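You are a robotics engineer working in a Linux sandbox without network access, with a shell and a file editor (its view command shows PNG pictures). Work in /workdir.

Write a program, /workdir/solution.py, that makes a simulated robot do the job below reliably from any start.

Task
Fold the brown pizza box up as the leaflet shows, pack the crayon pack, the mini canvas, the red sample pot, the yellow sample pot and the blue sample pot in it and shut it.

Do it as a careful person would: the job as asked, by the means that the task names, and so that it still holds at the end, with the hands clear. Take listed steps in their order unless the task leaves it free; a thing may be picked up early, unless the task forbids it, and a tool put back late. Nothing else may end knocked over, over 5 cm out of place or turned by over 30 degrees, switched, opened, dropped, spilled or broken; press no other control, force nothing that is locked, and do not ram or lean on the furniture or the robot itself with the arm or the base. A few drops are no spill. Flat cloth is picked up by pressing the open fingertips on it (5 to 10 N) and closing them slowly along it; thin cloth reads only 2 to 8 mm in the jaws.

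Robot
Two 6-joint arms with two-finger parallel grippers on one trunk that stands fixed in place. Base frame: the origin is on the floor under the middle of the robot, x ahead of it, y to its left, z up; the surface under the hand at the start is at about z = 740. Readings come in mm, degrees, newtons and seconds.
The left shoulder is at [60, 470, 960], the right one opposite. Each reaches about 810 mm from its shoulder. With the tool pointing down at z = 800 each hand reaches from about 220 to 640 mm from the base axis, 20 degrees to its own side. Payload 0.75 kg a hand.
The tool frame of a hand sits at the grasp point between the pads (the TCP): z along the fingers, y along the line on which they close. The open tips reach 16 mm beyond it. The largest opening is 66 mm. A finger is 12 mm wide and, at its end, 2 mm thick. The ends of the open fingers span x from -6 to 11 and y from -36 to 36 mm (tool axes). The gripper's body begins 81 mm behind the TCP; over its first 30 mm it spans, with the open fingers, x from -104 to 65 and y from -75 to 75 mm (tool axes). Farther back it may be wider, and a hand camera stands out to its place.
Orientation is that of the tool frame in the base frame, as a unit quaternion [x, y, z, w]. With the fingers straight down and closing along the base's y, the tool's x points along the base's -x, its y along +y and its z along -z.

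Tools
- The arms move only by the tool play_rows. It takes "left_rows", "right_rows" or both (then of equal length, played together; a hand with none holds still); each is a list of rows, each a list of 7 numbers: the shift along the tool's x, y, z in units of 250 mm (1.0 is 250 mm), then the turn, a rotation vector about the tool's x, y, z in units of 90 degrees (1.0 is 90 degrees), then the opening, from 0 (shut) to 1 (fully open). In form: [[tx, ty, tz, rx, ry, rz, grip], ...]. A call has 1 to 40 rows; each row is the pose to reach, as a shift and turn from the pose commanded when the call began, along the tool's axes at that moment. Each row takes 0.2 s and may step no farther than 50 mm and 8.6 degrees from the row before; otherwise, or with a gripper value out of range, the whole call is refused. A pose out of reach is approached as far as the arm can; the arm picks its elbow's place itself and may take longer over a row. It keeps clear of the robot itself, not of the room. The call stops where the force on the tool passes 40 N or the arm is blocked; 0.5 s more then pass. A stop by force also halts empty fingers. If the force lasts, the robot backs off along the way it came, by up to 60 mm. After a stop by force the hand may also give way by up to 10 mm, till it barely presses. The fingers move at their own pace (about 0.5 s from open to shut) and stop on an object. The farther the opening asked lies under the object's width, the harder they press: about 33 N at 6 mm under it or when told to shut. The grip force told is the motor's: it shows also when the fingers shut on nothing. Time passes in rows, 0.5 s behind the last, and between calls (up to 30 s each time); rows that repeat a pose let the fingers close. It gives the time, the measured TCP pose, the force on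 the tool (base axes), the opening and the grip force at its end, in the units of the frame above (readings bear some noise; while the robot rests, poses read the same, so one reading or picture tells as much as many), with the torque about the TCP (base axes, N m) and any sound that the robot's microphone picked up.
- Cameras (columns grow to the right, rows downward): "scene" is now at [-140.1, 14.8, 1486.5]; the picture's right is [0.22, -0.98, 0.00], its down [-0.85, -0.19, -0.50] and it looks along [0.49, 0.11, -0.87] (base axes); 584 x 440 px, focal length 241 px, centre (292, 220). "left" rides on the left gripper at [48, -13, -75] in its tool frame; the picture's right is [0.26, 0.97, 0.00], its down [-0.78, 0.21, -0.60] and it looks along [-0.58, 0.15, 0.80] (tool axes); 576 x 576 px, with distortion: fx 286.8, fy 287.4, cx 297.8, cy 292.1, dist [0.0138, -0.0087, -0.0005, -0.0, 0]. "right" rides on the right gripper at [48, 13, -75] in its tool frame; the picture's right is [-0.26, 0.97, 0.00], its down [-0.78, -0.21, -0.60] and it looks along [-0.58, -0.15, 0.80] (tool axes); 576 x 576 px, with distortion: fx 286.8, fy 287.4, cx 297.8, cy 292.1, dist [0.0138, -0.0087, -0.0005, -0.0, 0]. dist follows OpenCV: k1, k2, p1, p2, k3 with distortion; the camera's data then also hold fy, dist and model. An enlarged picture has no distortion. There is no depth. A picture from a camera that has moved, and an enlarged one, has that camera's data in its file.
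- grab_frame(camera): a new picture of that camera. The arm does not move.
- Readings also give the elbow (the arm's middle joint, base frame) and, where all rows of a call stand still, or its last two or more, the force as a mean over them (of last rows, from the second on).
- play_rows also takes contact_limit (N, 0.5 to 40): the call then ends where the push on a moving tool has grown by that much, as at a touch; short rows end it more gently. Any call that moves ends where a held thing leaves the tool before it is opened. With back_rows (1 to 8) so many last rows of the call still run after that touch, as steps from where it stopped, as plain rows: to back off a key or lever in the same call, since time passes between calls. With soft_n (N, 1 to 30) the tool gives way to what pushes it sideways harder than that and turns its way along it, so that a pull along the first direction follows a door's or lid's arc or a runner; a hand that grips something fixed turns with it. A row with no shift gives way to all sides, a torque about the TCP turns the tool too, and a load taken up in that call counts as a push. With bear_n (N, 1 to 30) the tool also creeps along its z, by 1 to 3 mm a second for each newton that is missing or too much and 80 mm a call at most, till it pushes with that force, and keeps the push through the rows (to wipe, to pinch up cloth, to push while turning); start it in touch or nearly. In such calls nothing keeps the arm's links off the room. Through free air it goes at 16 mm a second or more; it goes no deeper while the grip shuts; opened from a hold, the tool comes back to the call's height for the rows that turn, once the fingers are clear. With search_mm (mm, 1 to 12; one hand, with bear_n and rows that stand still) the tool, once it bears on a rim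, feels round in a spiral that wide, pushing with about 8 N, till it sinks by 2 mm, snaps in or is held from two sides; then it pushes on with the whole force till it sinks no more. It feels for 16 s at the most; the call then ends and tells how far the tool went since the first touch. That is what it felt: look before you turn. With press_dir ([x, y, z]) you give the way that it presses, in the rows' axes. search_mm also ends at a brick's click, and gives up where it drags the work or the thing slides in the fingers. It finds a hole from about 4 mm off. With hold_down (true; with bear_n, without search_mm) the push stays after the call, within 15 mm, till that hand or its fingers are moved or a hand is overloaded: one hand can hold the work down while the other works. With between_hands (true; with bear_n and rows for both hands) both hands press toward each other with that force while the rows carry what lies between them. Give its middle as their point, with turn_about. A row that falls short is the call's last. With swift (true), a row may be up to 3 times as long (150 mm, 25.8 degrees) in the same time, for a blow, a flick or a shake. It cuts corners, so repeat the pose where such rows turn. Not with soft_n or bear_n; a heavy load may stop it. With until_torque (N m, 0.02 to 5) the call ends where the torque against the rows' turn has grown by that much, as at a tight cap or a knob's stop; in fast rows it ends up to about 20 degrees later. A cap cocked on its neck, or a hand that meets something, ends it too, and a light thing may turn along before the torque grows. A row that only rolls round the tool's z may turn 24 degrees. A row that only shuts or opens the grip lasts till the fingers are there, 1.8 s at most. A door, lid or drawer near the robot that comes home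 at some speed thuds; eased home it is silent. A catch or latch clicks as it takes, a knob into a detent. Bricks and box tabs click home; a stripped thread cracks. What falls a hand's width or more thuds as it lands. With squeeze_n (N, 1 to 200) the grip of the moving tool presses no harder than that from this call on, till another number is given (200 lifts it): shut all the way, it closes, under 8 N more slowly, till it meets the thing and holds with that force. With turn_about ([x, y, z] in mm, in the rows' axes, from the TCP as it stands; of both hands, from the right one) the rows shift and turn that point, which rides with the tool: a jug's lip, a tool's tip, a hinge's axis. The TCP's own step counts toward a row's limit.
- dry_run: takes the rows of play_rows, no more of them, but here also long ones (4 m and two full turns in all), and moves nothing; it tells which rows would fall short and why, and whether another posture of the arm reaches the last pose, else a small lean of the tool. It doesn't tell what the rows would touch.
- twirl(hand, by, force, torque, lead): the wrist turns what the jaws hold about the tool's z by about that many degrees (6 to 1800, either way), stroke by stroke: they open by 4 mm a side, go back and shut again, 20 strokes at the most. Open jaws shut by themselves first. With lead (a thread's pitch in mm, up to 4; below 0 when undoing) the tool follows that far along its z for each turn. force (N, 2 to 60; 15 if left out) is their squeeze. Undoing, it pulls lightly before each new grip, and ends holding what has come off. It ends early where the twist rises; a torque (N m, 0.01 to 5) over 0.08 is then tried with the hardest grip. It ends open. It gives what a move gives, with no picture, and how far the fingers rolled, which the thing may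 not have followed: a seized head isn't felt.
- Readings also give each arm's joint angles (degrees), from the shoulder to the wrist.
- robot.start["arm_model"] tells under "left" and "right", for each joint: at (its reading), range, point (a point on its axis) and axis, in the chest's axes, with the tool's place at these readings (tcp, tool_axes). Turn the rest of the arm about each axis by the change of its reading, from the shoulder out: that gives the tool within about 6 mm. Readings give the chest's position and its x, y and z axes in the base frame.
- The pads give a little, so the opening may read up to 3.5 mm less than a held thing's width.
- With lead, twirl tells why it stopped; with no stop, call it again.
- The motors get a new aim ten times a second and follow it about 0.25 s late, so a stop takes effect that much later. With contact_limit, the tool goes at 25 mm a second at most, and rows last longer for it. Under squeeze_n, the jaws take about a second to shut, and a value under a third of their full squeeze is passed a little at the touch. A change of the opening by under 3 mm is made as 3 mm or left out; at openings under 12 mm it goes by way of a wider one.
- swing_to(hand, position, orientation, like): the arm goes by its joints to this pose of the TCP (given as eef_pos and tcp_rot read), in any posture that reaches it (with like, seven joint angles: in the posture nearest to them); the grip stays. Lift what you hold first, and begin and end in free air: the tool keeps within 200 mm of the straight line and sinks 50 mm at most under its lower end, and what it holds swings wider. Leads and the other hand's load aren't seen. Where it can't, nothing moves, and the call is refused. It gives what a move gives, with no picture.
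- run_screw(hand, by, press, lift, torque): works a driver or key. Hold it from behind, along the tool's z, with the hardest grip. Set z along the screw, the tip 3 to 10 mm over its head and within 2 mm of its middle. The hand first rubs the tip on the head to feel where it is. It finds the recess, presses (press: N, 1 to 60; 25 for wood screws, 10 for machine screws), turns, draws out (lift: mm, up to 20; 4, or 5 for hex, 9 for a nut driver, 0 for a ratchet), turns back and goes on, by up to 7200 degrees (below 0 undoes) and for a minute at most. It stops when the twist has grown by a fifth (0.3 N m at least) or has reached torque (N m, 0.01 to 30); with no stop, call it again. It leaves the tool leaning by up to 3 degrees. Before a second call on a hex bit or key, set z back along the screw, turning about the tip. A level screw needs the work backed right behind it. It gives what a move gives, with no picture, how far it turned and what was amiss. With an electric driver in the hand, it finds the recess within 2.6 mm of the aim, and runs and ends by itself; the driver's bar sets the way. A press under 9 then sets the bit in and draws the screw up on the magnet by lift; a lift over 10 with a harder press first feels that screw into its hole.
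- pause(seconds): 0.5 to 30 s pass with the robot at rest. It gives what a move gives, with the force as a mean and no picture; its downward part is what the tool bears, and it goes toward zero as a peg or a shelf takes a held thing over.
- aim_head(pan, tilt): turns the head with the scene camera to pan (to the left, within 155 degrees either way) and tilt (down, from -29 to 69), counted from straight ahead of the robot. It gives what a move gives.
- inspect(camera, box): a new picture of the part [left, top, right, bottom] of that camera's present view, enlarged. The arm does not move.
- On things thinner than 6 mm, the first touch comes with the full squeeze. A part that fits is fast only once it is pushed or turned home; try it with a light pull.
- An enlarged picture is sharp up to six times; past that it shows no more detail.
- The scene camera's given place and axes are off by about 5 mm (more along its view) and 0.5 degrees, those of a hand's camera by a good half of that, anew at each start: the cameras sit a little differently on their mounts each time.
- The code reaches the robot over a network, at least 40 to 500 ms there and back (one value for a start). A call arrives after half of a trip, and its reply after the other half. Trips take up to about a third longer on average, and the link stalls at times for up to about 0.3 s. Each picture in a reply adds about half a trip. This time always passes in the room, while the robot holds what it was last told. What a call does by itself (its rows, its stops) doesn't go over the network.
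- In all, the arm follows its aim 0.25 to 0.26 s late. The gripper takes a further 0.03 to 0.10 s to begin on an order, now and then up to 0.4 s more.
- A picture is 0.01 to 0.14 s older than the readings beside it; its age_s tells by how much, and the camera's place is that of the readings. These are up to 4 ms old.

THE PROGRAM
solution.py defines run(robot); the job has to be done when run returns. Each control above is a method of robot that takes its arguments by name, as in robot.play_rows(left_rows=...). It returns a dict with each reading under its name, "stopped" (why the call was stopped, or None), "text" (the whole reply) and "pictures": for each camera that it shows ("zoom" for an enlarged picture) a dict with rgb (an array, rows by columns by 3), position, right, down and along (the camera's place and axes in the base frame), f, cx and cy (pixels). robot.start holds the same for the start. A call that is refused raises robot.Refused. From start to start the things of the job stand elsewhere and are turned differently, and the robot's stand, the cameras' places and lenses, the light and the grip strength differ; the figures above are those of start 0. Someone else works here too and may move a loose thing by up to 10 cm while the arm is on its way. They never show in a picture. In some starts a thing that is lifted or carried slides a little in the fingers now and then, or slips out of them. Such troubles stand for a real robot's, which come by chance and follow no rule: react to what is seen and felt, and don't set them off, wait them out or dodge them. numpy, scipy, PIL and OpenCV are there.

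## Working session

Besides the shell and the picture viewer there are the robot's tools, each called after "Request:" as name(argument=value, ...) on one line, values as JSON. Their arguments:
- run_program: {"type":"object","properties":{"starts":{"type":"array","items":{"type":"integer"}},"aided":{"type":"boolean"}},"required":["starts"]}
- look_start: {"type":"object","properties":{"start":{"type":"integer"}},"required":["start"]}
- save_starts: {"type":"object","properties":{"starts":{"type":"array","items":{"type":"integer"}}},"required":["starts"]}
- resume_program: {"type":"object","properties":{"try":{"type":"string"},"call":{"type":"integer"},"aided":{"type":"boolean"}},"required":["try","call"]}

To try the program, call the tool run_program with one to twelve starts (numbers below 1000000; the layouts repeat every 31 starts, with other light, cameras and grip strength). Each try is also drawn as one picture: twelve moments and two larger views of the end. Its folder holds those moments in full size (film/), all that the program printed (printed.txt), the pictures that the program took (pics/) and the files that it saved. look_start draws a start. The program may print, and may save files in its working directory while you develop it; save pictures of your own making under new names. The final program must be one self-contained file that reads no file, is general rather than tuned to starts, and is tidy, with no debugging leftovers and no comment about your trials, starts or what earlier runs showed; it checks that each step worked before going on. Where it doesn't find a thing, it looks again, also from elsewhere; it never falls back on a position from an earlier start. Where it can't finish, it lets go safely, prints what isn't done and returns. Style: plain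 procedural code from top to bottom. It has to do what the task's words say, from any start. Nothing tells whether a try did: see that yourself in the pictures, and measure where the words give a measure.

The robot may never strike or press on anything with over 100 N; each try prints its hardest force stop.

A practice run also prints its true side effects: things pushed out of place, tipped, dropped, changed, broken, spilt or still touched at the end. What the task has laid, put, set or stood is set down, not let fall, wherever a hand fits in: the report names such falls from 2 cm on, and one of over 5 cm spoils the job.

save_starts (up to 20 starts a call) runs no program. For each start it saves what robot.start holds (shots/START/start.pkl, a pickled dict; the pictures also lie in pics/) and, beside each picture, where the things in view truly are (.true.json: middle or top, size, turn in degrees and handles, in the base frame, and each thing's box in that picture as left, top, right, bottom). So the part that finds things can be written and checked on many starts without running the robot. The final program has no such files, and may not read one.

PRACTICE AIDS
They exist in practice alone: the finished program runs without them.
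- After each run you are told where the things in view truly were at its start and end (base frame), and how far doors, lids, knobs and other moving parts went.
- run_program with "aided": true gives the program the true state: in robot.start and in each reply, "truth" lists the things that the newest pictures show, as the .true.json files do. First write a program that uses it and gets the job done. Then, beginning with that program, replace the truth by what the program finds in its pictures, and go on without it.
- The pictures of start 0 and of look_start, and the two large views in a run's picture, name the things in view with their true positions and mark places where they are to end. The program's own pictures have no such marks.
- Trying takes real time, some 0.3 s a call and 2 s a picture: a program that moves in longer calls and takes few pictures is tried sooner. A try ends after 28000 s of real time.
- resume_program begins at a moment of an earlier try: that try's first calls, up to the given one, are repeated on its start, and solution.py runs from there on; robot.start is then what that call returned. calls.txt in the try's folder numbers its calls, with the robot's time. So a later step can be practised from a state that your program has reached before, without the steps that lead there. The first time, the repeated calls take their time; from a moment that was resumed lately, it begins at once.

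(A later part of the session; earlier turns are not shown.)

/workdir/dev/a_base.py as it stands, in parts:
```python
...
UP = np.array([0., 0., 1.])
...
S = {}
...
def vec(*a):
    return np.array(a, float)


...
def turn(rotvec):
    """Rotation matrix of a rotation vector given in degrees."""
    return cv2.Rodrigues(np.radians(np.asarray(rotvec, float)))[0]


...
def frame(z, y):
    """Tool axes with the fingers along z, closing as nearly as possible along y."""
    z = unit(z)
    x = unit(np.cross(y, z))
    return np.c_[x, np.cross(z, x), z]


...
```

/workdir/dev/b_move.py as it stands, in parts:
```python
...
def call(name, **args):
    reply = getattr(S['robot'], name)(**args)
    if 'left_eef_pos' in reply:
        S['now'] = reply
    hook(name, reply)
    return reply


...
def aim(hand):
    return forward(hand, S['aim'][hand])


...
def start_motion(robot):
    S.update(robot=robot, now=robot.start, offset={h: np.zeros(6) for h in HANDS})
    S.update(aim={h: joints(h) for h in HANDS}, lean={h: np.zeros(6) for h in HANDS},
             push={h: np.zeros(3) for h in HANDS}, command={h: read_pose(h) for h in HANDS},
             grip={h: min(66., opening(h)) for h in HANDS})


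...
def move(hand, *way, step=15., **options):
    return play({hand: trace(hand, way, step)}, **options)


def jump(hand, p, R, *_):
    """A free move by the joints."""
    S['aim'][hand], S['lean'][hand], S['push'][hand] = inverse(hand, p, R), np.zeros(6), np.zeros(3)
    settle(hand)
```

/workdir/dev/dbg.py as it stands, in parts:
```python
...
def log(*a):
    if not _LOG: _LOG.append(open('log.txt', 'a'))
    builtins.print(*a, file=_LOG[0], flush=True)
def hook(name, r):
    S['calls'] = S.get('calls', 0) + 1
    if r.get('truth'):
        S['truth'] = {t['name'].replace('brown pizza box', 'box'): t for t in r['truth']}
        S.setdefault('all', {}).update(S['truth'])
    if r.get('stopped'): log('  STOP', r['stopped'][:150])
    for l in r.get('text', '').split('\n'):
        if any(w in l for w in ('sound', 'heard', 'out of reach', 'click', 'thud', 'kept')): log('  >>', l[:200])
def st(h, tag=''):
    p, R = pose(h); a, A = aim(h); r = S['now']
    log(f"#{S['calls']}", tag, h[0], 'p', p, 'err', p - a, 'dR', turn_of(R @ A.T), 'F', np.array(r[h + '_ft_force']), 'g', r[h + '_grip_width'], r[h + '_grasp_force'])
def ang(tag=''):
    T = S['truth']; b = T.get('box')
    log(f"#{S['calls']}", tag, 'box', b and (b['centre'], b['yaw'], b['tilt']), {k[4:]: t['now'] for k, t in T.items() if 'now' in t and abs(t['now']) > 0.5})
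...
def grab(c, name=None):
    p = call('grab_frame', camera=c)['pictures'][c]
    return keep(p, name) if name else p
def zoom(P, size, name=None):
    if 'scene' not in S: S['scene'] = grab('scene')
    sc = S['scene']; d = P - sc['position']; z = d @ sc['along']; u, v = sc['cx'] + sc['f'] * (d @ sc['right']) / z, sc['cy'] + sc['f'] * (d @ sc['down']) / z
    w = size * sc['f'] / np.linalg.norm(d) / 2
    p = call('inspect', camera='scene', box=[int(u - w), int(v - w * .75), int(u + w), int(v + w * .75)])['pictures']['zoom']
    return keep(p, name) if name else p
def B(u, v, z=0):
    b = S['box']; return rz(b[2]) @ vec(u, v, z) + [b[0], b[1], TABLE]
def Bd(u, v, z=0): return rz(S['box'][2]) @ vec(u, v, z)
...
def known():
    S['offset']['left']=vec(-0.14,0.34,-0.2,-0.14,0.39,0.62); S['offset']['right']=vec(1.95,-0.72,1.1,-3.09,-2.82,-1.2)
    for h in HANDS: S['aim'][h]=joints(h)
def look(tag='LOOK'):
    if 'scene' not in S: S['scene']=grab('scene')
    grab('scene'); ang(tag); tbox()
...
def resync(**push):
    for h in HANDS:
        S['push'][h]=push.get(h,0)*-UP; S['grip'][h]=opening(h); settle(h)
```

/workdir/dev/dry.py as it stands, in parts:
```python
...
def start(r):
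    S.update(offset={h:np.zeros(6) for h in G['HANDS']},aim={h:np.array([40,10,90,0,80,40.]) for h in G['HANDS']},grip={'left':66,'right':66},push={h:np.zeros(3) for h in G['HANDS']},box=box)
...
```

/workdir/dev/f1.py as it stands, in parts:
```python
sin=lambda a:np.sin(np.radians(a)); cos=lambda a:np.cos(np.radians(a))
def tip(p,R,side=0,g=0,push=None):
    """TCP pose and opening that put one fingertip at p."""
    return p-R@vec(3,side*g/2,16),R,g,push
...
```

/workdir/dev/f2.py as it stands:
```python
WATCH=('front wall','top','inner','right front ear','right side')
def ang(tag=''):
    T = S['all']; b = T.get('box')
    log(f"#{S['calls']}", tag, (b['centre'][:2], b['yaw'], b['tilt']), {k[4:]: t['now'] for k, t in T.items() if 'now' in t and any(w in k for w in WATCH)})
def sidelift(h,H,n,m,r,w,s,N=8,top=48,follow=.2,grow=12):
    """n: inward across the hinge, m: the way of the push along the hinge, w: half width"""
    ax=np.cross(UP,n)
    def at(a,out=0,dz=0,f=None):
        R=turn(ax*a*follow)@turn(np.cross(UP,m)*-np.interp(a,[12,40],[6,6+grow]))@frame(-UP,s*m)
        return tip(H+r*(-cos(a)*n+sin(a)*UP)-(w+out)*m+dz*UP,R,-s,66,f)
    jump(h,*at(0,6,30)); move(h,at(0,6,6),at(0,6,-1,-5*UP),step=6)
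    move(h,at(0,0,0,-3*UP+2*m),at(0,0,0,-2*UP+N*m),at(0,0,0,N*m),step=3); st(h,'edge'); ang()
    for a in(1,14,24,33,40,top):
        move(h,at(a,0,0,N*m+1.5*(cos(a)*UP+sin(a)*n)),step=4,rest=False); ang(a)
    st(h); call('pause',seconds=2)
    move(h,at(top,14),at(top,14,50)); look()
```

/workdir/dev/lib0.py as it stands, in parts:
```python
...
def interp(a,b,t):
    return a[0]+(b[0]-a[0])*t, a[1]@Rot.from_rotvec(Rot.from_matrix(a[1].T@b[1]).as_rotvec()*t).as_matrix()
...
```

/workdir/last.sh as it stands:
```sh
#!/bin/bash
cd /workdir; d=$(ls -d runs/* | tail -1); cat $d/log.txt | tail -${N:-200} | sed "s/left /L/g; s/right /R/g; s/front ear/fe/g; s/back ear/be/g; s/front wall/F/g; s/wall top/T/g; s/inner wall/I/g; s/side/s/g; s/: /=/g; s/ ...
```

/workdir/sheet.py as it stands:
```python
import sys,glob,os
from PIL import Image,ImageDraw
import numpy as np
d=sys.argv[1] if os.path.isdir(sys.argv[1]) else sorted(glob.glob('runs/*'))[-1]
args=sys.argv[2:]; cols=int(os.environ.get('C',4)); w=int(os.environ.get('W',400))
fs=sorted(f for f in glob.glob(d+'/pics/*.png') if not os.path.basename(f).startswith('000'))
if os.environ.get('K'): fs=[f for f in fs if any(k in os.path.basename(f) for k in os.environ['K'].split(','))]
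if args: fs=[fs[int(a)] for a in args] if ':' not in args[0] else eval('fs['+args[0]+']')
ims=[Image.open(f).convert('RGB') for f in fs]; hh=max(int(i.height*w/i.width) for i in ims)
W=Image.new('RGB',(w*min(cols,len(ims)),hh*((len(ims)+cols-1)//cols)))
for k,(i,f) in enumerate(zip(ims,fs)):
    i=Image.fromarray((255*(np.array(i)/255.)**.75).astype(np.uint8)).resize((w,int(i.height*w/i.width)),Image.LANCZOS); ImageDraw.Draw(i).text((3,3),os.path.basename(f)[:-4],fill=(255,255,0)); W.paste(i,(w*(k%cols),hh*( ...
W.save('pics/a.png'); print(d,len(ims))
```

```bash
cd /workdir; cat > dev/e17.py <<'EOF'
WATCH=('lid','back wall','back ear')
def run(robot):
    start_motion(robot); hook('',robot.start); known(); resync(right=10); S['grip']['right']=0; look()
    b=S['all']['box']; S['box']=vec(360,-27,-12.3)
    h='left'; H=B(0,94.6); n=Bd(0,-1); ax=np.cross(UP,n); m=Bd(1,0)
    R0=frame(-UP,-m)
    def at(x,z,t): return tip(H+x*n+z*UP,turn(ax*-t)@R0)
    jump(h,*at(-280,170,48)); move(h,at(-280,20,48),at(-205,20,48)); ang('under')
    for a in (20,35,50,70,86):
        move(h,at(-205*cos(a)-5*sin(a),205*sin(a)-5*cos(a),48)); ang(a)
    def lid(a,t,f=None): return at(150*sin(a)-5*cos(a),53+150*cos(a)+5*sin(a),t)[:3]+(f,)
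    for a in (15,):
        move(h,lid(a,45)); ang(a)
    zoom(B(0,0,50),500)
    p,R=aim('right'); move('right',(p,R,40)); move('right',(p+70*UP,R,40),(p+70*UP-70*Bd(0,1),R,0)); 
    R=frame(sin(35)*Bd(0,1)-cos(35)*UP,Bd(1,0)); move('right',tip(B(0,-130,80),R),tip(B(0,-115,12),R),tip(B(0,-100,12),R))
    for a in (30,45,60,70,75,80,85,90):
        move(h,lid(a,np.interp(a,[30,80],[45,25]))); ang(a); st(h)
        if a in(60,75,85): zoom(B(0,0,50),400)
    move(h,lid(90,25,-8*UP)); ang('press'); st(h)
    move(h,at(150,120,25)); move('right',tip(B(0,-140,20),R),tip(B(0,-160,120),R)); look(); call('pause',seconds=20); look(); zoom(B(0,0,50),400)
EOF
./mk.sh dev/a_base.py dev/b_move.py dev/dbg.py dev/f1.py dev/f2.py dev/f3.py dev/e17.py
```

```text
(no output)
```

Request:
resume_program(try="runs/053_start1", call=479, aided=true)

```text
start 1: the program ran to its end; ended at 976 s after 34 calls; force stops 0; side effects: kit box lid is still touched; picture: runs/054_start1/film.png
truly, at the start (base frame, mm): brown pizza box middle [380.0, 59.0, 741.0], turned -8.0 degrees; crayon pack middle [418.0, -220.0, 748.0], turned -6.0 degrees; brown pizza box inside top [380.0, 60.0, 742.0], turned -8.0 degrees; mini canvas middle [317.0, -277.0, 748.0], turned -21.0 degrees; red sample pot middle [566.0, -125.0, 749.0], turned -114.0 degrees; yellow sample pot middle [537.0, -236.0, 749.0], turned -144.0 degrees; blue sample pot middle [608.0, -263.0, 749.0], turned -45.0 degrees; brown pizza box front wall middle [362.0, -61.0, 741.0], turned to -0.0 degrees (shut 90.0, open 0.0); brown pizza box left side middle [264.0, 76.0, 741.0], turned to -0.0 degrees (shut 90.0, open 0.0); brown pizza box wall top middle [358.0, -89.0, 741.0], turned to -0.0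 degrees (shut 90.0, open 0.0); brown pizza box left front ear middle [246.0, -44.0, 741.0], turned to -0.0 degrees (shut 90.0, open 0.0); brown pizza box right side middle [495.0, 42.0, 741.0], turned to 0.0 degrees (shut 90.0, open 0.0); brown pizza box inner wall middle [354.0, -116.0, 741.0], turned to -0.0 degrees (shut 90.0, open 0.0); brown pizza box back wall middle [397.0, 178.0, 741.0], turned to -0.0 degrees (shut 90.0, open 0.0); brown pizza box right front ear middle [477.0, -78.0, 741.0], turned to -0.0 degrees (shut 90.0, open 0.0); brown pizza box left back ear middle [282.0, 195.0, 741.0], turned to 0.0 degrees (shut 90.0, open 0.0)
truly, at the end (base frame, mm): brown pizza box middle [347.0, -171.0, 741.0], turned -11.0 degrees; crayon pack middle [427.0, -328.0, 748.0], turned 12.0 degrees; brown pizza box inside top [347.0, -170.0, 742.0], turned -11.0 degrees; mini canvas middle [320.0, -303.0, 748.0], turned -13.0 degrees; red sample pot middle [566.0, -125.0, 749.0], turned -114.0 degrees; yellow sample pot middle [537.0, -236.0, 749.0], turned -144.0 degrees; blue sample pot middle [608.0, -263.0, 749.0], turned -45.0 degrees; brown pizza box lid middle [363.0, -93.0, 881.0], turned to 19.5 degrees (shut 90.0, open 0.0); brown pizza box left lid wing middle [272.0, -96.0, 881.0], turned to 89.5 degrees (shut 90.0, open 0.0); brown pizza box wall top middle [329.0, -262.0, 793.0], turned to 93.9 degrees (shut 90.0, open 0.0); brown pizza box lid flap middle [355.0, -133.0, 962.0], turned to 99.5 degrees (shut 90.0, open 0.0); brown pizza box back wall middle [366.0, -76.0, 767.0], turned to 83.5 degrees (shut 90.0, open 0.0); brown pizza box right lid wing middle [446.0, -131.0, 881.0], turned to 85.7 degrees (shut 90.0, open 0.0); brown pizza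 box left back ear middle [303.0, -68.0, 767.0], turned to 89.3 degrees (shut 90.0, open 0.0); brown pizza box inner wall middle [329.0, -259.0, 767.0], turned to 85.3 degrees (shut 90.0, open 0.0); brown pizza box front wall middle [328.0, -264.0, 767.0], turned to 89.5 degrees (shut 90.0, open 0.0)
truly, parts that move: brown pizza box front wall turns from 90 (shut) to 0 (open) degrees: -0 at the start, -0 to 89.7 on the way, 89.5 at the end; brown pizza box left side turns from 90 (shut) to 0 (open) degrees: -0 at the start, -0 to 89.6 on the way, 89.6 at the end; brown pizza box wall top turns from 90 (shut) to 0 (open) degrees: -0 at the start, -0 to 94.4 on the way, 93.9 at the end; brown pizza box left front ear turns from 90 (shut) to 0 (open) degrees: -0 at the start, -0 to -0 on the way, -0 at the end; brown pizza box right side turns from 90 (shut) to 0 (open) degrees: 0 at the start, 0 to 89.6 on the way, 89.6 at the end; brown pizza box inner wall turns from 90 (shut) to 0 (open) degrees: -0 at the start, -0 to 88.5 on the way, 85.3 at the end; brown pizza box back wall turns from 90 (shut) to 0 (open) degrees: -0 at the start, -0.7 to 90.5 on the way, 83.5 at the end; brown pizza box right front ear turns from 90 (shut) to 0 (open) degrees: -0 at the start, -0 to -0 on the way, -0 at the end
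```

```bash
cd /workdir; K=zoom C=3 W=500 ./last.sh
```

```text
#5 LOOK ([360, -27.0], -12, 0) {Llid wing=89.5, lid flap=99.5, lid=-2.1, Rbe=88.8, Lbe=88, Rlid wing=85.8, back wall=17.9}
#7 under ([360, -27.0], -12, 0) {Llid wing=89.5, lid flap=99.5, lid=-2.1, Rbe=88.8, Lbe=87.9, Rlid wing=85.8, back wall=17.9}
#8 20 ([360, -27.0], -12, 0) {Llid wing=89.5, lid flap=99.5, lid=-1.2, Rbe=88.7, Lbe=87.9, Rlid wing=85.8, back wall=26.2}
#9 35 ([360, -27.0], -12, 0) {Llid wing=89.5, lid flap=99.5, lid=1.4, Rbe=88.7, Lbe=87.9, Rlid wing=85.8, back wall=36.8}
#10 50 ([360, -27.0], -12, 0) {Llid wing=89.5, lid flap=99.5, lid=3.9, Rbe=88.7, Lbe=87.9, Rlid wing=85.8, back wall=47.9}
#11 70 ([360, -27.0], -12, 0) {Llid wing=89.5, lid flap=99.5, lid=7.3, Rbe=88.7, Lbe=88.2, Rlid wing=85.8, back wall=65.0}
#12 86 ([360, -27.0], -12, 0) {Llid wing=89.5, lid flap=99.5, lid=8.4, Rbe=89, Lbe=89, Rlid wing=85.8, back wall=79.2}
#13 15 ([360, -27.0], -12, 0) {Llid wing=89.5, lid flap=99.5, lid=13.2, Rbe=90, Lbe=90, Rlid wing=85.8, back wall=90.5}
#18 30 ([333, -78.0], -1, 0) {Llid wing=89.5, lid flap=99.5, lid=8.4, Rbe=89.4, Lbe=90, Rlid wing=85.7, back wall=90.5}
#18 l p [369. 10.2 934.4] err [ 1. 0.7 -0.1] dR [-0.2 0.1 0.2] F [-0.7 1.4 -0.7] g 0.0 23.8
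#19 45 ([324, -122.0], 4, 0) {Llid wing=89.5, lid flap=99.5, lid=7.1, Rbe=89.6, Lbe=90, Rlid wing=85.7, back wall=89.7}
#19 l p [360.4 -21.6 914. ] err [-0.6 1. 0.9] dR [-0.2 0.2 0.2] F [-1.3 3.2 -0.8] g 0.0 24.1
#20 60 ([326, -151.0], 3, 0) {Llid wing=89.5, lid flap=99.5, lid=6.6, Rbe=89.7, Lbe=89.7, Rlid wing=85.7, back wall=90.2}
#20 l p [355.1 -49. 886.4] err [-0.3 -0.9 2.2] dR [-0.2 -0.1 0.1] F [-2.2 4.7 -0.8] g 0.0 24.3
#22 70 ([327, -158.0], 2, 0) {Llid wing=89.5, lid flap=99.5, lid=11.8, Rbe=90, Lbe=90, Rlid wing=85.7, back wall=90.5}
#22 l p [355.5 -60.5 862.5] err [ 2.8 -0. 1. ] dR [-0.1 -0.1 0.1] F [-1.8 2.6 -0.6] g 0.0 24.4
#23 75 ([341, -164.0], -7, 0) {Llid wing=89.5, lid flap=99.5, lid=8.9, Rbe=90, Lbe=90, Rlid wing=85.7, back wall=90.5}
#23 l p [355.1 -63.5 851.2] err [3.4 1.7 1.7] dR [-0. -0. 0.] F [-1.2 1.8 -0.4] g 0.0 23.6
#25 80 ([349, -169.0], -12, 0) {Llid wing=89.5, lid flap=99.5, lid=11.8, Rbe=90.1, Lbe=90.1, Rlid wing=85.7, back wall=90.5}
#25 l p [356.7 -67.9 839.5] err [5.8 0.9 2.3] dR [-0.2 -0.1 0.1] F [0.4 1.2 0.5] g 0.0 24.0
#26 85 ([349, -170.0], -12, 0) {Llid wing=89.5, lid flap=99.5, lid=21, Rbe=90.1, Lbe=90.1, Rlid wing=85.7, back wall=90.5}
#26 l p [357.9 -70.5 827.2] err [7.4 0.4 2.9] dR [-0.4 -0.3 0.4] F [0.3 1.4 0.5] g 0.0 24.0
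#28 90 ([349, -170.0], -12, 0) {Llid wing=89.5, lid flap=99.5, lid=31.9, Rbe=90.1, Lbe=90.1, Rlid wing=85.7, back wall=90.5}
#28 l p [358.3 -72.7 820.8] err [ 8.1 -0.8 9.5] dR [-1. -0.5 0.2] F [0.9 0.3 4.5] g 0.0 24.2
#29 press ([349, -170.0], -12, 0) {Llid wing=89.5, lid flap=99.5, lid=32, Rbe=90.1, Lbe=90.1, Rlid wing=85.7, back wall=90.5}
#29 l p [357.8 -70.4 817.3] err [7.6 1.5 6. ] dR [-0.6 -0.4 0.7] F [3.1 0.8 6.7] g 0.0 23.7
#32 LOOK ([347, -171.0], -11, 0) {Llid wing=89.5, lid flap=99.5, lid=19.5, Rbe=89.6, Lbe=89.3, Rlid wing=85.7, back wall=83.5}
#34 LOOK ([347, -171.0], -11, 0) {Llid wing=89.5, lid flap=99.5, lid=19.5, Rbe=89.6, Lbe=89.3, Rlid wing=85.7, back wall=83.5}
runs/054_start1 6
513 976.3 s inspect
```

View /workdir/pics/a.png

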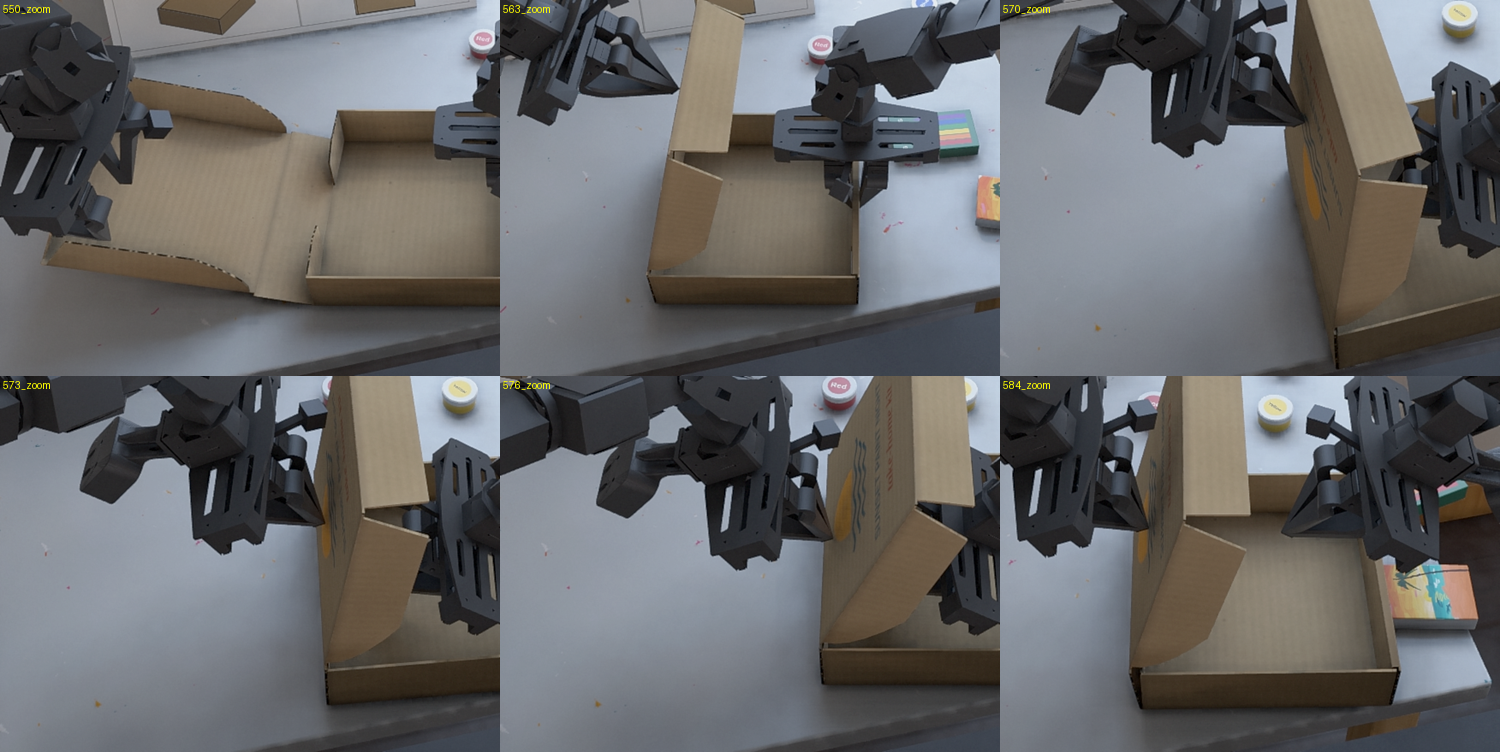

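```bash
cd /workdir; sed -n 488,497p runs/054_start1/calls.txt; cat > dev/e18.py <<'EOF'
WATCH=('lid','back wall','back ear')
def run(robot):
    start_motion(robot); hook('',robot.start); known(); resync(right=10); S['grip']['right']=0; look()
    S['box']=vec(360,-27,-12.3)
    h='left'; H=B(0,94.6); n=Bd(0,-1); ax=np.cross(UP,n); m=Bd(1,0)
    R0=frame(-UP,-m)
    def at(x,z,t): return tip(H+x*n+z*UP,turn(ax*-t)@R0)
    def back(a): return at(-205*cos(a)-5*sin(a),205*sin(a)-5*cos(a),48)
    def lid(a,t,f=None): return at(150*sin(a)-5*cos(a),53+150*cos(a)+5*sin(a),t)[:3]+(f,)
    move(h,lid(25,45)); call('pause',seconds=4); ang(25)
    for a in(86,70,55,40): move(h,back(a),step=8); ang(a)
    p,R=aim('right'); move('right',(p,R,40)); move('right',(p+70*UP,R,40),(p+70*UP-70*Bd(0,1),R,0)); ang('free')
    R=frame(sin(35)*Bd(0,1)-cos(35)*UP,Bd(1,0)); move('right',tip(B(0,-130,80),R,0,66),tip(B(0,-115,25),R,0,66),tip(B(0,-101,25),R,0,66)); st('right')
    for a in(55,70,86): move(h,back(a)); ang(a)
    for a in (15,30,45,60,70,75,80,85,90):
        move(h,lid(a,np.interp(a,[30,80],[45,25]))); ang(a); st(h)
        if a in(60,75,85): zoom(B(0,0,50),400)
    move(h,lid(90,25,-8*UP)); ang('press'); st(h)
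    move(h,at(150,120,25)); move('right',tip(B(0,-140,20),R),tip(B(0,-160,120),R)); look(); call('pause',seconds=20); look(); zoom(B(0,0,50),400)
EOF
./mk.sh dev/a_base.py dev/b_move.py dev/dbg.py dev/f1.py dev/f2.py dev/f3.py dev/e18.py
```

```text
488 921.5 s play_rows
489 923.6 s play_rows
490 925.4 s play_rows
491 927.2 s play_rows
492 927.2 s inspect
493 928.7 s play_rows
494 931.7 s play_rows
495 937.5 s play_rows
496 939.0 s play_rows
497 940.7 s play_rows
```

Request:
resume_program(try="runs/054_start1", call=492, aided=true)

```text
start 1: the program ran to its end; ended at 1001 s after 35 calls; force stops 0; side effects: kit box lid is still touched; picture: runs/055_start1/film.png
truly, at the start (base frame, mm): brown pizza box middle [380.0, 59.0, 741.0], turned -8.0 degrees; crayon pack middle [418.0, -220.0, 748.0], turned -6.0 degrees; brown pizza box inside top [380.0, 60.0, 742.0], turned -8.0 degrees; mini canvas middle [317.0, -277.0, 748.0], turned -21.0 degrees; red sample pot middle [566.0, -125.0, 749.0], turned -114.0 degrees; yellow sample pot middle [537.0, -236.0, 749.0], turned -144.0 degrees; blue sample pot middle [608.0, -263.0, 749.0], turned -45.0 degrees; brown pizza box front wall middle [362.0, -61.0, 741.0], turned to -0.0 degrees (shut 90.0, open 0.0); brown pizza box left side middle [264.0, 76.0, 741.0], turned to -0.0 degrees (shut 90.0, open 0.0); brown pizza box wall top middle [358.0, -89.0, 741.0], turned to -0.0 degrees (shut 90.0, open 0.0); brown pizza box left front ear middle [246.0, -44.0, 741.0], turned to -0.0 degrees (shut 90.0, open 0.0); brown pizza box right side middle [495.0, 42.0, 741.0], turned to 0.0 degrees (shut 90.0, open 0.0); brown pizza box inner wall middle [354.0, -116.0, 741.0], turned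 to -0.0 degrees (shut 90.0, open 0.0); brown pizza box back wall middle [397.0, 178.0, 741.0], turned to -0.0 degrees (shut 90.0, open 0.0); brown pizza box right front ear middle [477.0, -78.0, 741.0], turned to -0.0 degrees (shut 90.0, open 0.0); brown pizza box left back ear middle [282.0, 195.0, 741.0], turned to 0.0 degrees (shut 90.0, open 0.0)
truly, at the end (base frame, mm): brown pizza box middle [360.0, -23.0, 741.0], turned -12.0 degrees; crayon pack middle [418.0, -220.0, 748.0], turned -6.0 degrees; mini canvas middle [317.0, -277.0, 748.0], turned -21.0 degrees; red sample pot middle [566.0, -125.0, 749.0], turned -114.0 degrees; yellow sample pot middle [537.0, -236.0, 749.0], turned -144.0 degrees; blue sample pot middle [608.0, -263.0, 749.0], turned -45.0 degrees; brown pizza box lid flap middle [345.0, -95.0, 845.0], turned to 99.3 degrees (shut 90.0, open 0.0); brown pizza box lid middle [363.0, -8.0, 830.0], turned to 70.4 degrees (shut 90.0, open 0.0); brown pizza box wall top middle [341.0, -113.0, 793.0], turned to 91.1 degrees (shut 90.0, open 0.0); brown pizza box inner wall middle [342.0, -111.0, 767.0], turned to 88.1 degrees (shut 90.0, open 0.0); brown pizza box front wall middle [341.0, -116.0, 767.0], turned to 89.5 degrees (shut 90.0, open 0.0); brown pizza box left lid wing middle [275.0, -2.0, 812.0], turned to 89.4 degrees (shut 90.0, open 0.0); brown pizza box right lid wing middle [447.0, -38.0, 812.0], turned to 87.6 degrees (shut 90.0, open 0.0); brown pizza box left front ear middle [281.0, -101.0, 767.0], turned to 89.6 degrees (shut 90.0, open 0.0); brown pizza box right side middle [449.0, -41.0, 767.0], turned to 89.3 degrees (shut 90.0, open 0.0); brown pizza box left side middle [271.0, -4.0, 767.0], turned to 89.3 degrees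 (shut 90.0, open 0.0)
truly, parts that move: brown pizza box front wall turns from 90 (shut) to 0 (open) degrees: -0 at the start, -0 to 89.8 on the way, 89.5 at the end; brown pizza box left side turns from 90 (shut) to 0 (open) degrees: -0 at the start, -0 to 89.4 on the way, 89.3 at the end; brown pizza box wall top turns from 90 (shut) to 0 (open) degrees: -0 at the start, -0 to 92.1 on the way, 91.1 at the end; brown pizza box left front ear turns from 90 (shut) to 0 (open) degrees: -0 at the start, -0 to 89.6 on the way, 89.6 at the end; brown pizza box right side turns from 90 (shut) to 0 (open) degrees: 0 at the start, 0 to 89.4 on the way, 89.3 at the end; brown pizza box inner wall turns from 90 (shut) to 0 (open) degrees: -0 at the start, -0 to 88.5 on the way, 88.1 at the end; brown pizza box back wall turns from 90 (shut) to 0 (open) degrees: -0 at the start, -0 to 36.7 on the way, 36.7 at the end; brown pizza box right front ear turns from 90 (shut) to 0 (open) degrees: -0 at the start, -0 to -0 on the way, -0 at the end
```

```bash
cd /workdir; K=zoom C=3 W=500 ./last.sh
```

```text
#5 LOOK ([360, -27.0], -12, 0) {lid flap=99.5, lid=13.2, Llid wing=89.5, Rlid wing=85.8}
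#7 25 ([360, -27.0], -12, 1) {lid flap=99.5, lid=21.8, Llid wing=89.5, Rlid wing=85.8}
#8 86 ([360, -27.0], -12, 0) {lid flap=99.5, lid=13.8, Llid wing=89.5, Rlid wing=85.8}
#9 70 ([360, -27.0], -12, 0) {lid flap=99.5, lid=11.5, Llid wing=89.5, Rlid wing=85.8}
#10 55 ([360, -27.0], -12, 0) {lid flap=99.5, lid=9.3, Llid wing=89.5, Rlid wing=85.7}
#11 40 ([360, -28.0], -12, 0) {lid flap=99.5, lid=7.3, Llid wing=89.5, Rlid wing=85.7}
#13 free ([360, -28.0], -12, 0) {lid flap=99.5, lid=7.3, Llid wing=89.5, Rlid wing=85.7, back wall=36.7}
#14 r p [ 333.4 -139.4 774.4] err [-2.6 -2.4 -2. ] dR [-0.2 0.2 0.4] F [-2.7 -0.6 -0.5] g 66.0 0.0
#15 55 ([360, -25.0], -12, 0) {lid flap=99.5, lid=8.1, Llid wing=89.5, Rlid wing=85.7, back wall=36.7}
#16 70 ([360, -25.0], -12, 0) {lid flap=99.5, lid=10.3, Llid wing=89.5, Rlid wing=85.7, back wall=36.7}
#17 86 ([360, -25.0], -12, 0) {lid flap=99.5, lid=12.6, Llid wing=89.5, Rlid wing=85.7, back wall=36.7}
#18 15 ([360, -24.0], -12, 0) {lid flap=99.5, lid=14.8, Llid wing=89.5, Rlid wing=85.7, back wall=36.7}
#18 l p [375.6 46.8 949.1] err [-0.2 1.5 0.7] dR [-0. -0.1 0.2] F [-1.8 1.7 -0.7] g 0.0 23.5
#19 30 ([359, -24.0], -11, 1) {lid flap=99.5, lid=27.8, Llid wing=89.5, Rlid wing=85.7, back wall=36.7}
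#19 l p [367.8 11.8 934.5] err [-0.1 2.3 -0.1] dR [0. 0.1 0.2] F [-2.2 2.3 -1.2] g 0.0 24.0
#20 45 ([360, -24.0], -12, 1) {lid flap=99.5, lid=42.6, Llid wing=89.5, Rlid wing=85.9, back wall=36.7}
#20 l p [361.6 -21. 912.9] err [ 0.7 1.7 -0.2] dR [-0.1 -0.1 0. ] F [-1.8 1.4 -1.1] g 0.0 24.2
#21 60 ([359, -24.0], -12, 0) {lid flap=99.5, lid=57.5, Llid wing=89.5, Rlid wing=87.4, back wall=36.7}
#21 l p [355. -46.5 884.3] err [-0.4 1.6 0.2] dR [-0.1 0.2 0.3] F [-0.8 1.7 -0.6] g 0.0 23.6
#23 70 ([359, -24.0], -12, 0) {lid flap=99.5, lid=66.7, Llid wing=89.5, Rlid wing=87.6, back wall=36.7}
#23 l p [353.2 -61.1 864.7] err [ 0.5 -0.7 3.1] dR [-0.4 -0.3 -0.2] F [ 0.2 -0.6 1.1] g 0.0 23.3
#24 75 ([360, -23.0], -12, 0) {lid flap=99.5, lid=72.3, Llid wing=89.5, Rlid wing=87.7, back wall=36.7}
#24 l p [353. -66.1 851.1] err [ 1.3 -1. 1.6] dR [-0.2 -0.1 0.1] F [-0.8 0.9 -0.4] g 0.0 23.7
#26 80 ([360, -23.0], -12, 0) {lid flap=99.5, lid=77, Llid wing=89.5, Rlid wing=87.8, back wall=36.7}
#26 l p [352.3 -68.4 839.3] err [1.4 0.4 2.1] dR [-0.1 -0.1 0. ] F [ 3.2 -4.2 0. ] g 0.0 24.1
#27 85 ([360, -23.0], -12, 0) {lid flap=99.5, lid=81.9, Llid wing=89.5, Rlid wing=87.9, back wall=36.7}
#27 l p [351.2 -70.8 826.9] err [0.7 0.1 2.6] dR [-0.2 0. 0.1] F [-1.5 1.9 -0.4] g 0.0 24.0
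#29 90 ([360, -23.0], -12, 0) {lid flap=99.4, lid=86.8, Llid wing=89.5, Rlid wing=87.9, back wall=36.7}
#29 l p [350.6 -72.6 814.5] err [ 0.3 -0.8 3.3] dR [-0.4 -0.2 0.2] F [ 1.6 -2.8 0.2] g 0.0 24.0
#30 press ([360, -23.0], -12, 0) {lid flap=99.4, lid=89.3, Llid wing=89.5, Rlid wing=88, back wall=36.7}
#30 l p [348.7 -69.9 808.4] err [-1.5 2. -2.8] dR [ 0.2 -0. -0.3] F [-0.5 0.4 2.2] g 0.0 23.9
#33 LOOK ([360, -23.0], -12, 0) {lid flap=99.3, lid=70.7, Llid wing=89.4, Rlid wing=87.6, back wall=36.7}
#35 LOOK ([360, -23.0], -12, 0) {lid flap=99.3, lid=70.4, Llid wing=89.4, Rlid wing=87.6, back wall=36.7}
runs/055_start1 5
527 1001.2 s inspect
```

View /workdir/pics/a.png

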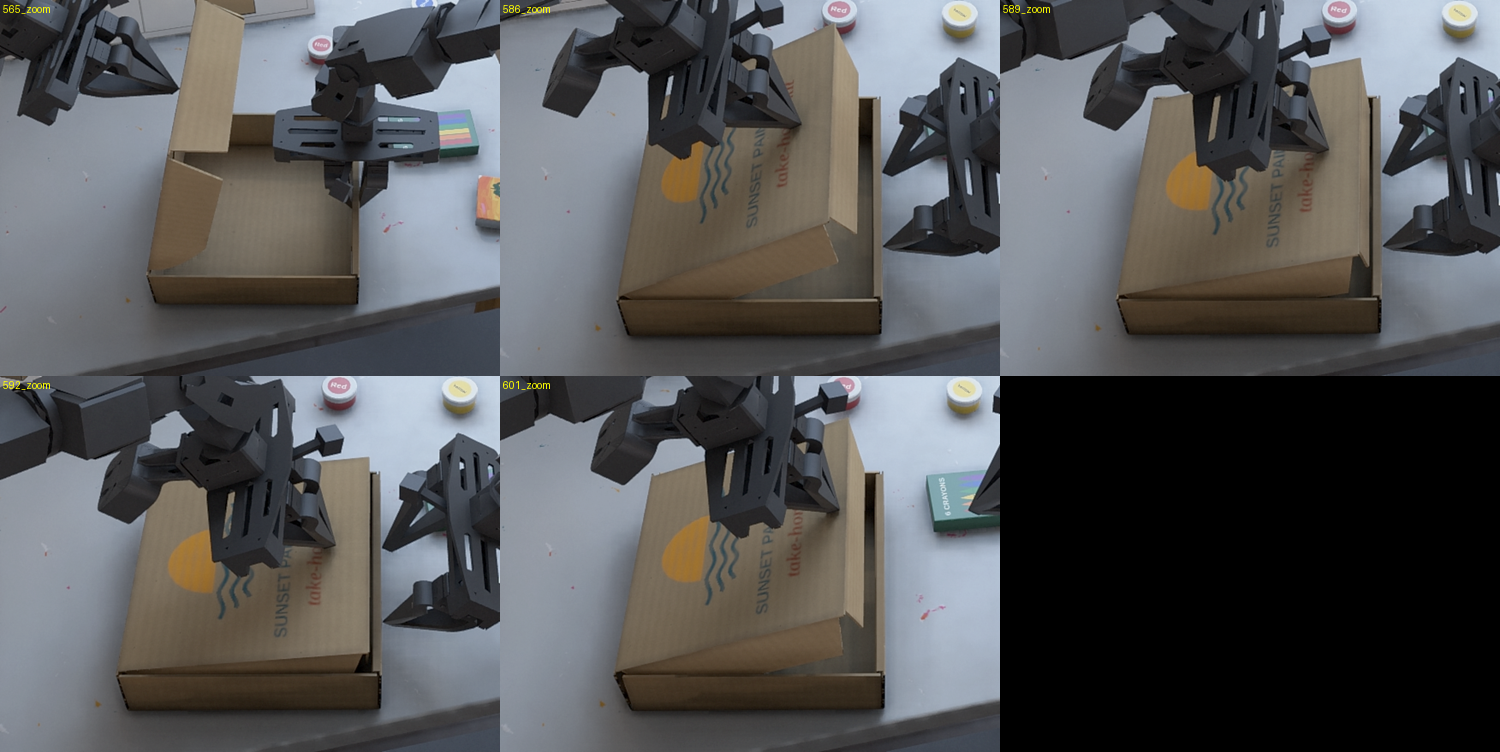

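```bash
cd /workdir; sed -n 518,527p runs/055_start1/calls.txt; cat > dev/e19.py <<'EOF'
WATCH=('lid','back wall','back ear','inner')
def run(robot):
    start_motion(robot); hook('',robot.start); known(); resync(left=3); S['grip']['left']=0; look()
    S['box']=vec(360,-23,-12.0)
    h='left'; H=B(0,94.6); n=Bd(0,-1); ax=np.cross(UP,n); m=Bd(1,0)
    R0=frame(-UP,-m)
    def at(x,z,t,f=None): return tip(H+x*n+z*UP,turn(ax*-t)@R0,0,0,f)
    grab('left'); ang('l')
    move(h,at(170,53,25,-4*UP+3*n),step=5); ang(); st(h); grab('left'); ang('l')
    move(h,at(172,53,25,-15*UP+3*n),step=5); ang(); st(h); zoom(B(0,0,50),300); grab('left'); ang('l')
    call('pause',seconds=25); ang()
    for z in(56,60,70,90,120,150,180):
        move(h,at(165,z,25),step=4); ang(z)
    grab('left'); ang('l'); zoom(B(0,0,50),400)
EOF
./mk.sh dev/a_base.py dev/b_move.py dev/dbg.py dev/f1.py dev/f2.py dev/f3.py dev/e19.py
```

```text
518 972.6 s play_rows
519 972.7 s inspect
520 973.9 s play_rows
521 975.3 s play_rows
522 977.3 s play_rows
523 980.3 s play_rows
524 980.4 s grab_frame
525 1001.0 s pause
526 1001.1 s grab_frame
527 1001.2 s inspect
```

Request:
resume_program(try="runs/055_start1", call=521, aided=true)

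```text
start 1: the program ran to its end; ended at 1021 s after 20 calls; force stops 0; side effects: none; picture: runs/056_start1/film.png
truly, at the start (base frame, mm): brown pizza box middle [380.0, 59.0, 741.0], turned -8.0 degrees; crayon pack middle [418.0, -220.0, 748.0], turned -6.0 degrees; brown pizza box inside top [380.0, 60.0, 742.0], turned -8.0 degrees; mini canvas middle [317.0, -277.0, 748.0], turned -21.0 degrees; red sample pot middle [566.0, -125.0, 749.0], turned -114.0 degrees; yellow sample pot middle [537.0, -236.0, 749.0], turned -144.0 degrees; blue sample pot middle [608.0, -263.0, 749.0], turned -45.0 degrees; brown pizza box front wall middle [362.0, -61.0, 741.0], turned to -0.0 degrees (shut 90.0, open 0.0); brown pizza box left side middle [264.0, 76.0, 741.0], turned to -0.0 degrees (shut 90.0, open 0.0); brown pizza box wall top middle [358.0, -89.0, 741.0], turned to -0.0 degrees (shut 90.0, open 0.0); brown pizza box left front ear middle [246.0, -44.0, 741.0], turned to -0.0 degrees (shut 90.0, open 0.0); brown pizza box right side middle [495.0, 42.0, 741.0], turned to 0.0 degrees (shut 90.0, open 0.0); brown pizza box inner wall middle [354.0, -116.0, 741.0], turned to -0.0 degrees (shut 90.0, open 0.0); brown pizza box back wall middle [397.0, 178.0, 741.0], turned to -0.0 degrees (shut 90.0, open 0.0); brown pizza box right front ear middle [477.0, -78.0, 741.0], turned to -0.0 degrees (shut 90.0, open 0.0); brown pizza box left back ear middle [282.0, 195.0, 741.0], turned to 0.0 degrees (shut 90.0, open 0.0)
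truly, at the end (base frame, mm): brown pizza box middle [368.0, -19.0, 741.0], turned -16.0 degrees; crayon pack middle [418.0, -220.0, 748.0], turned -6.0 degrees; mini canvas middle [317.0, -277.0, 748.0], turned -21.0 degrees; red sample pot middle [566.0, -125.0, 749.0], turned -114.0 degrees; yellow sample pot middle [537.0, -236.0, 749.0], turned -144.0 degrees; blue sample pot middle [608.0, -263.0, 749.0], turned -45.0 degrees; brown pizza box front wall middle [342.0, -110.0, 767.0], turned to 89.5 degrees (shut 90.0, open 0.0); brown pizza box wall top middle [343.0, -108.0, 793.0], turned to 91.0 degrees (shut 90.0, open 0.0); brown pizza box inner wall middle [343.0, -105.0, 767.0], turned to 88.2 degrees (shut 90.0, open 0.0); brown pizza box lid flap middle [345.0, -98.0, 770.0], turned to 99.4 degrees (shut 90.0, open 0.0); brown pizza box left front ear middle [283.0, -91.0, 767.0], turned to 89.6 degrees (shut 90.0, open 0.0); brown pizza box lid middle [369.0, -14.0, 792.0], turned to 91.7 degrees (shut 90.0, open 0.0); brown pizza box right lid wing middle [453.0, -42.0, 772.0], turned to 88.0 degrees (shut 90.0, open 0.0); brown pizza box left lid wing middle [284.0, 6.0, 772.0], turned to 89.4 degrees (shut 90.0, open 0.0); brown pizza box right side middle [456.0, -44.0, 767.0], turned to 89.4 degrees (shut 90.0, open 0.0); brown pizza box left side middle [280.0, 6.0, 767.0], turned to 89.4 degrees (shut 90.0, open 0.0)
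truly, parts that move: brown pizza box front wall turns from 90 (shut) to 0 (open) degrees: -0 at the start, -0 to 90.1 on the way, 89.5 at the end; brown pizza box left side turns from 90 (shut) to 0 (open) degrees: -0 at the start, -0 to 89.4 on the way, 89.4 at the end; brown pizza box wall top turns from 90 (shut) to 0 (open) degrees: -0 at the start, -0 to 92.1 on the way, 91 at the end; brown pizza box left front ear turns from 90 (shut) to 0 (open) degrees: -0 at the start, -0 to 89.8 on the way, 89.6 at the end; brown pizza box right side turns from 90 (shut) to 0 (open) degrees: 0 at the start, 0 to 89.4 on the way, 89.4 at the end; brown pizza box inner wall turns from 90 (shut) to 0 (open) degrees: -0 at the start, -0 to 88.5 on the way, 88.2 at the end; brown pizza box back wall turns from 90 (shut) to 0 (open) degrees: -0 at the start, -0 to -0 on the way, -0 at the end; brown pizza box right front ear turns from 90 (shut) to 0 (open) degrees: -0 at the start, -0 to -0 on the way, -0 at the end
```

```bash
cd /workdir; K=zoom C=3 W=500 ./last.sh
```

```text
#5 LOOK ([360, -23.0], -12, 0) {I=88, lid flap=99.4, lid=89.6, Llid wing=89.4, Rlid wing=88.0}
#6 l ([360, -23.0], -12, 0) {I=88, lid flap=99.4, lid=89.5, Llid wing=89.4, Rlid wing=88.0}
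#7 ([360, -23.0], -12, 0) {I=88.2, lid flap=99.3, lid=91.6, Llid wing=89.4, Rlid wing=88.1}
#7 l p [341.6 -88.6 802. ] err [-4.7 -1.1 -4.2] dR [ 0.5 0.1 -0.3] F [-2.4 3.7 -0.5] g 0.0 24.2
#8 l ([360, -23.0], -12, 0) {I=88.2, lid flap=99.3, lid=91.6, Llid wing=89.4, Rlid wing=88.1}
#9 ([360, -23.0], -12, 0) {I=88.2, lid flap=100.8, lid=91.7, Llid wing=89.4, Rlid wing=88.1}
#9 l p [341.8 -89.5 800.2] err [-4.1 -0.1 -6. ] dR [ 0.4 0.6 -0.3] F [ 1.1 -1.5 14.9] g 0.0 23.9
#11 l ([360, -23.0], -12, 0) {I=88.2, lid flap=100.8, lid=91.7, Llid wing=89.4, Rlid wing=88.1}
#12 ([360, -23.0], -12, 0) {I=88.2, lid flap=100.9, lid=91.8, Llid wing=89.4, Rlid wing=88.1}
#13 56 ([368, -19.0], -16, 0) {I=88.2, lid flap=99.4, lid=91.6, Llid wing=89.4, Rlid wing=88.1}
#14 60 ([368, -19.0], -16, 0) {I=88.2, lid flap=99.4, lid=91.7, Llid wing=89.4, Rlid wing=88.1}
#15 70 ([368, -19.0], -16, 0) {I=88.2, lid flap=99.4, lid=91.7, Llid wing=89.4, Rlid wing=88.1}
#16 90 ([368, -19.0], -16, 0) {I=88.2, lid flap=99.4, lid=91.7, Llid wing=89.4, Rlid wing=88.1}
#17 120 ([368, -19.0], -16, 0) {I=88.2, lid flap=99.4, lid=91.7, Llid wing=89.4, Rlid wing=88.1}
#18 150 ([368, -19.0], -16, 0) {I=88.2, lid flap=99.4, lid=91.7, Llid wing=89.4, Rlid wing=88.1}
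#19 180 ([368, -19.0], -16, 0) {I=88.2, lid flap=99.4, lid=91.7, Llid wing=89.4, Rlid wing=88.1}
#20 l ([368, -19.0], -16, 0) {I=88.2, lid flap=99.4, lid=91.7, Llid wing=89.4, Rlid wing=88.0}
runs/056_start1 2
541 1021.0 s inspect
```

View /workdir/runs/056_start1/film.png

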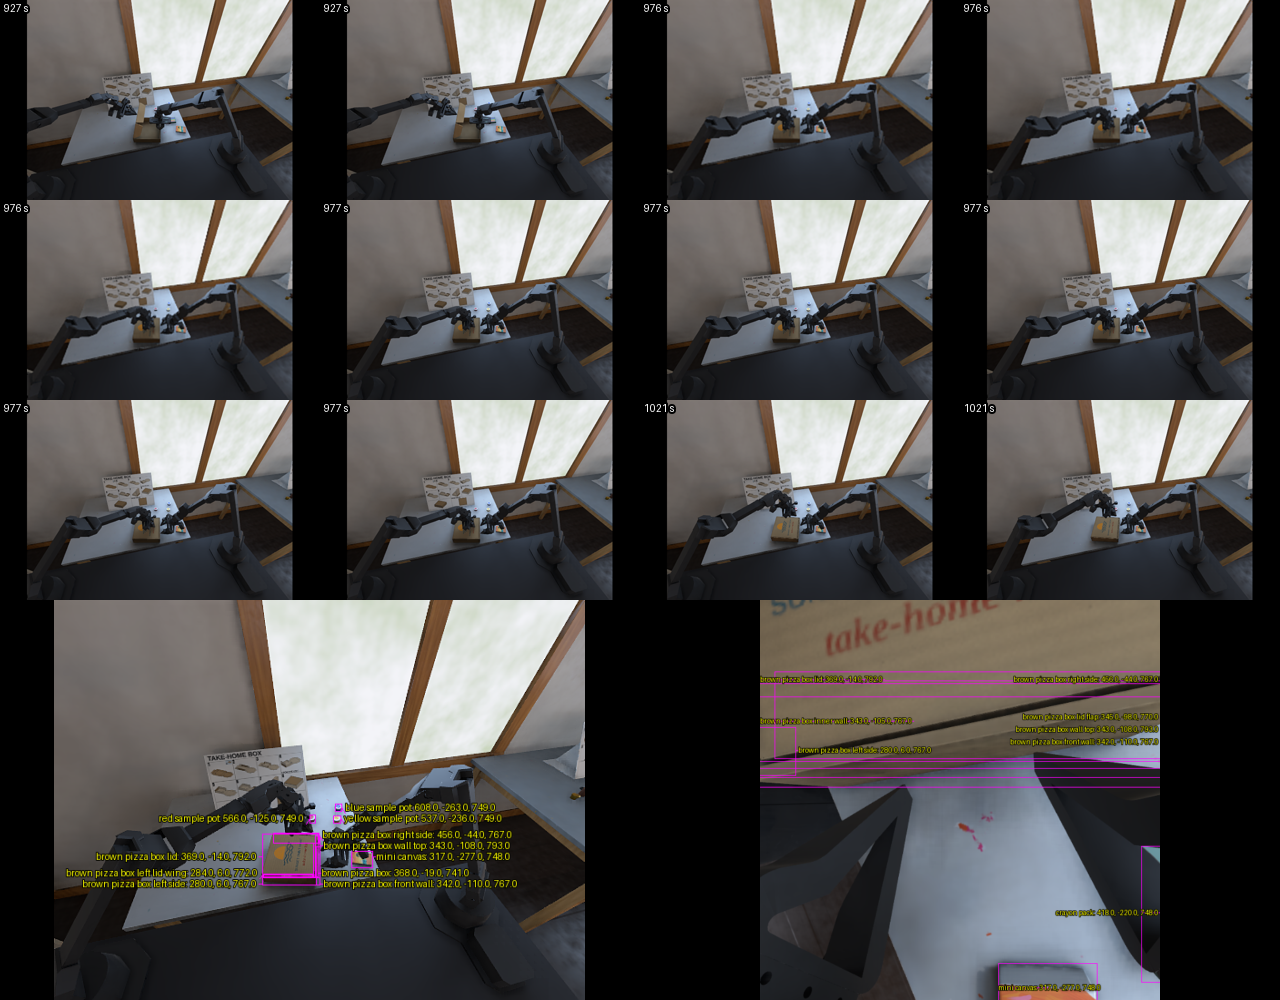

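```bash
cd /workdir; sed -n 524,534p runs/056_start1/calls.txt; cat > dev/e20.py <<'EOF'
WATCH=('lid','back wall','back ear','inner')
def run(robot):
    start_motion(robot); hook('',robot.start); known(); S['grip']['left']=0; log(robot.start['text']); log(robot.start.get('heard'))
    resync(left=3); look()
    S['box']=vec(360,-23,-12.0)
    h='left'; H=B(0,94.6); n=Bd(0,-1); ax=np.cross(UP,n); m=Bd(1,0)
    R0=frame(-UP,-m)
    def at(x,z,t,f=None): return tip(H+x*n+z*UP,turn(ax*-t)@R0,0,0,f)
    for z in(56,60,70,90):
        move(h,at(165,z,25),step=4); ang(z)
    move(h,at(165,53,25,-15*UP),step=4); ang('15N'); log(S['now'].get('heard'))
    for z in(56,60,70,90):
        move(h,at(165,z,25),step=4); ang(z)
EOF
./mk.sh dev/a_base.py dev/b_move.py dev/dbg.py dev/f1.py dev/f2.py dev/f3.py dev/e20.py
```

```text
524 977.0 s grab_frame
525 977.1 s grab_frame
526 977.2 s grab_frame
527 979.1 s play_rows
528 979.2 s grab_frame
529 980.7 s play_rows
530 980.8 s inspect
531 980.9 s grab_frame
532 1006.5 s pause
533 1008.1 s play_rows
534 1009.3 s play_rows
```

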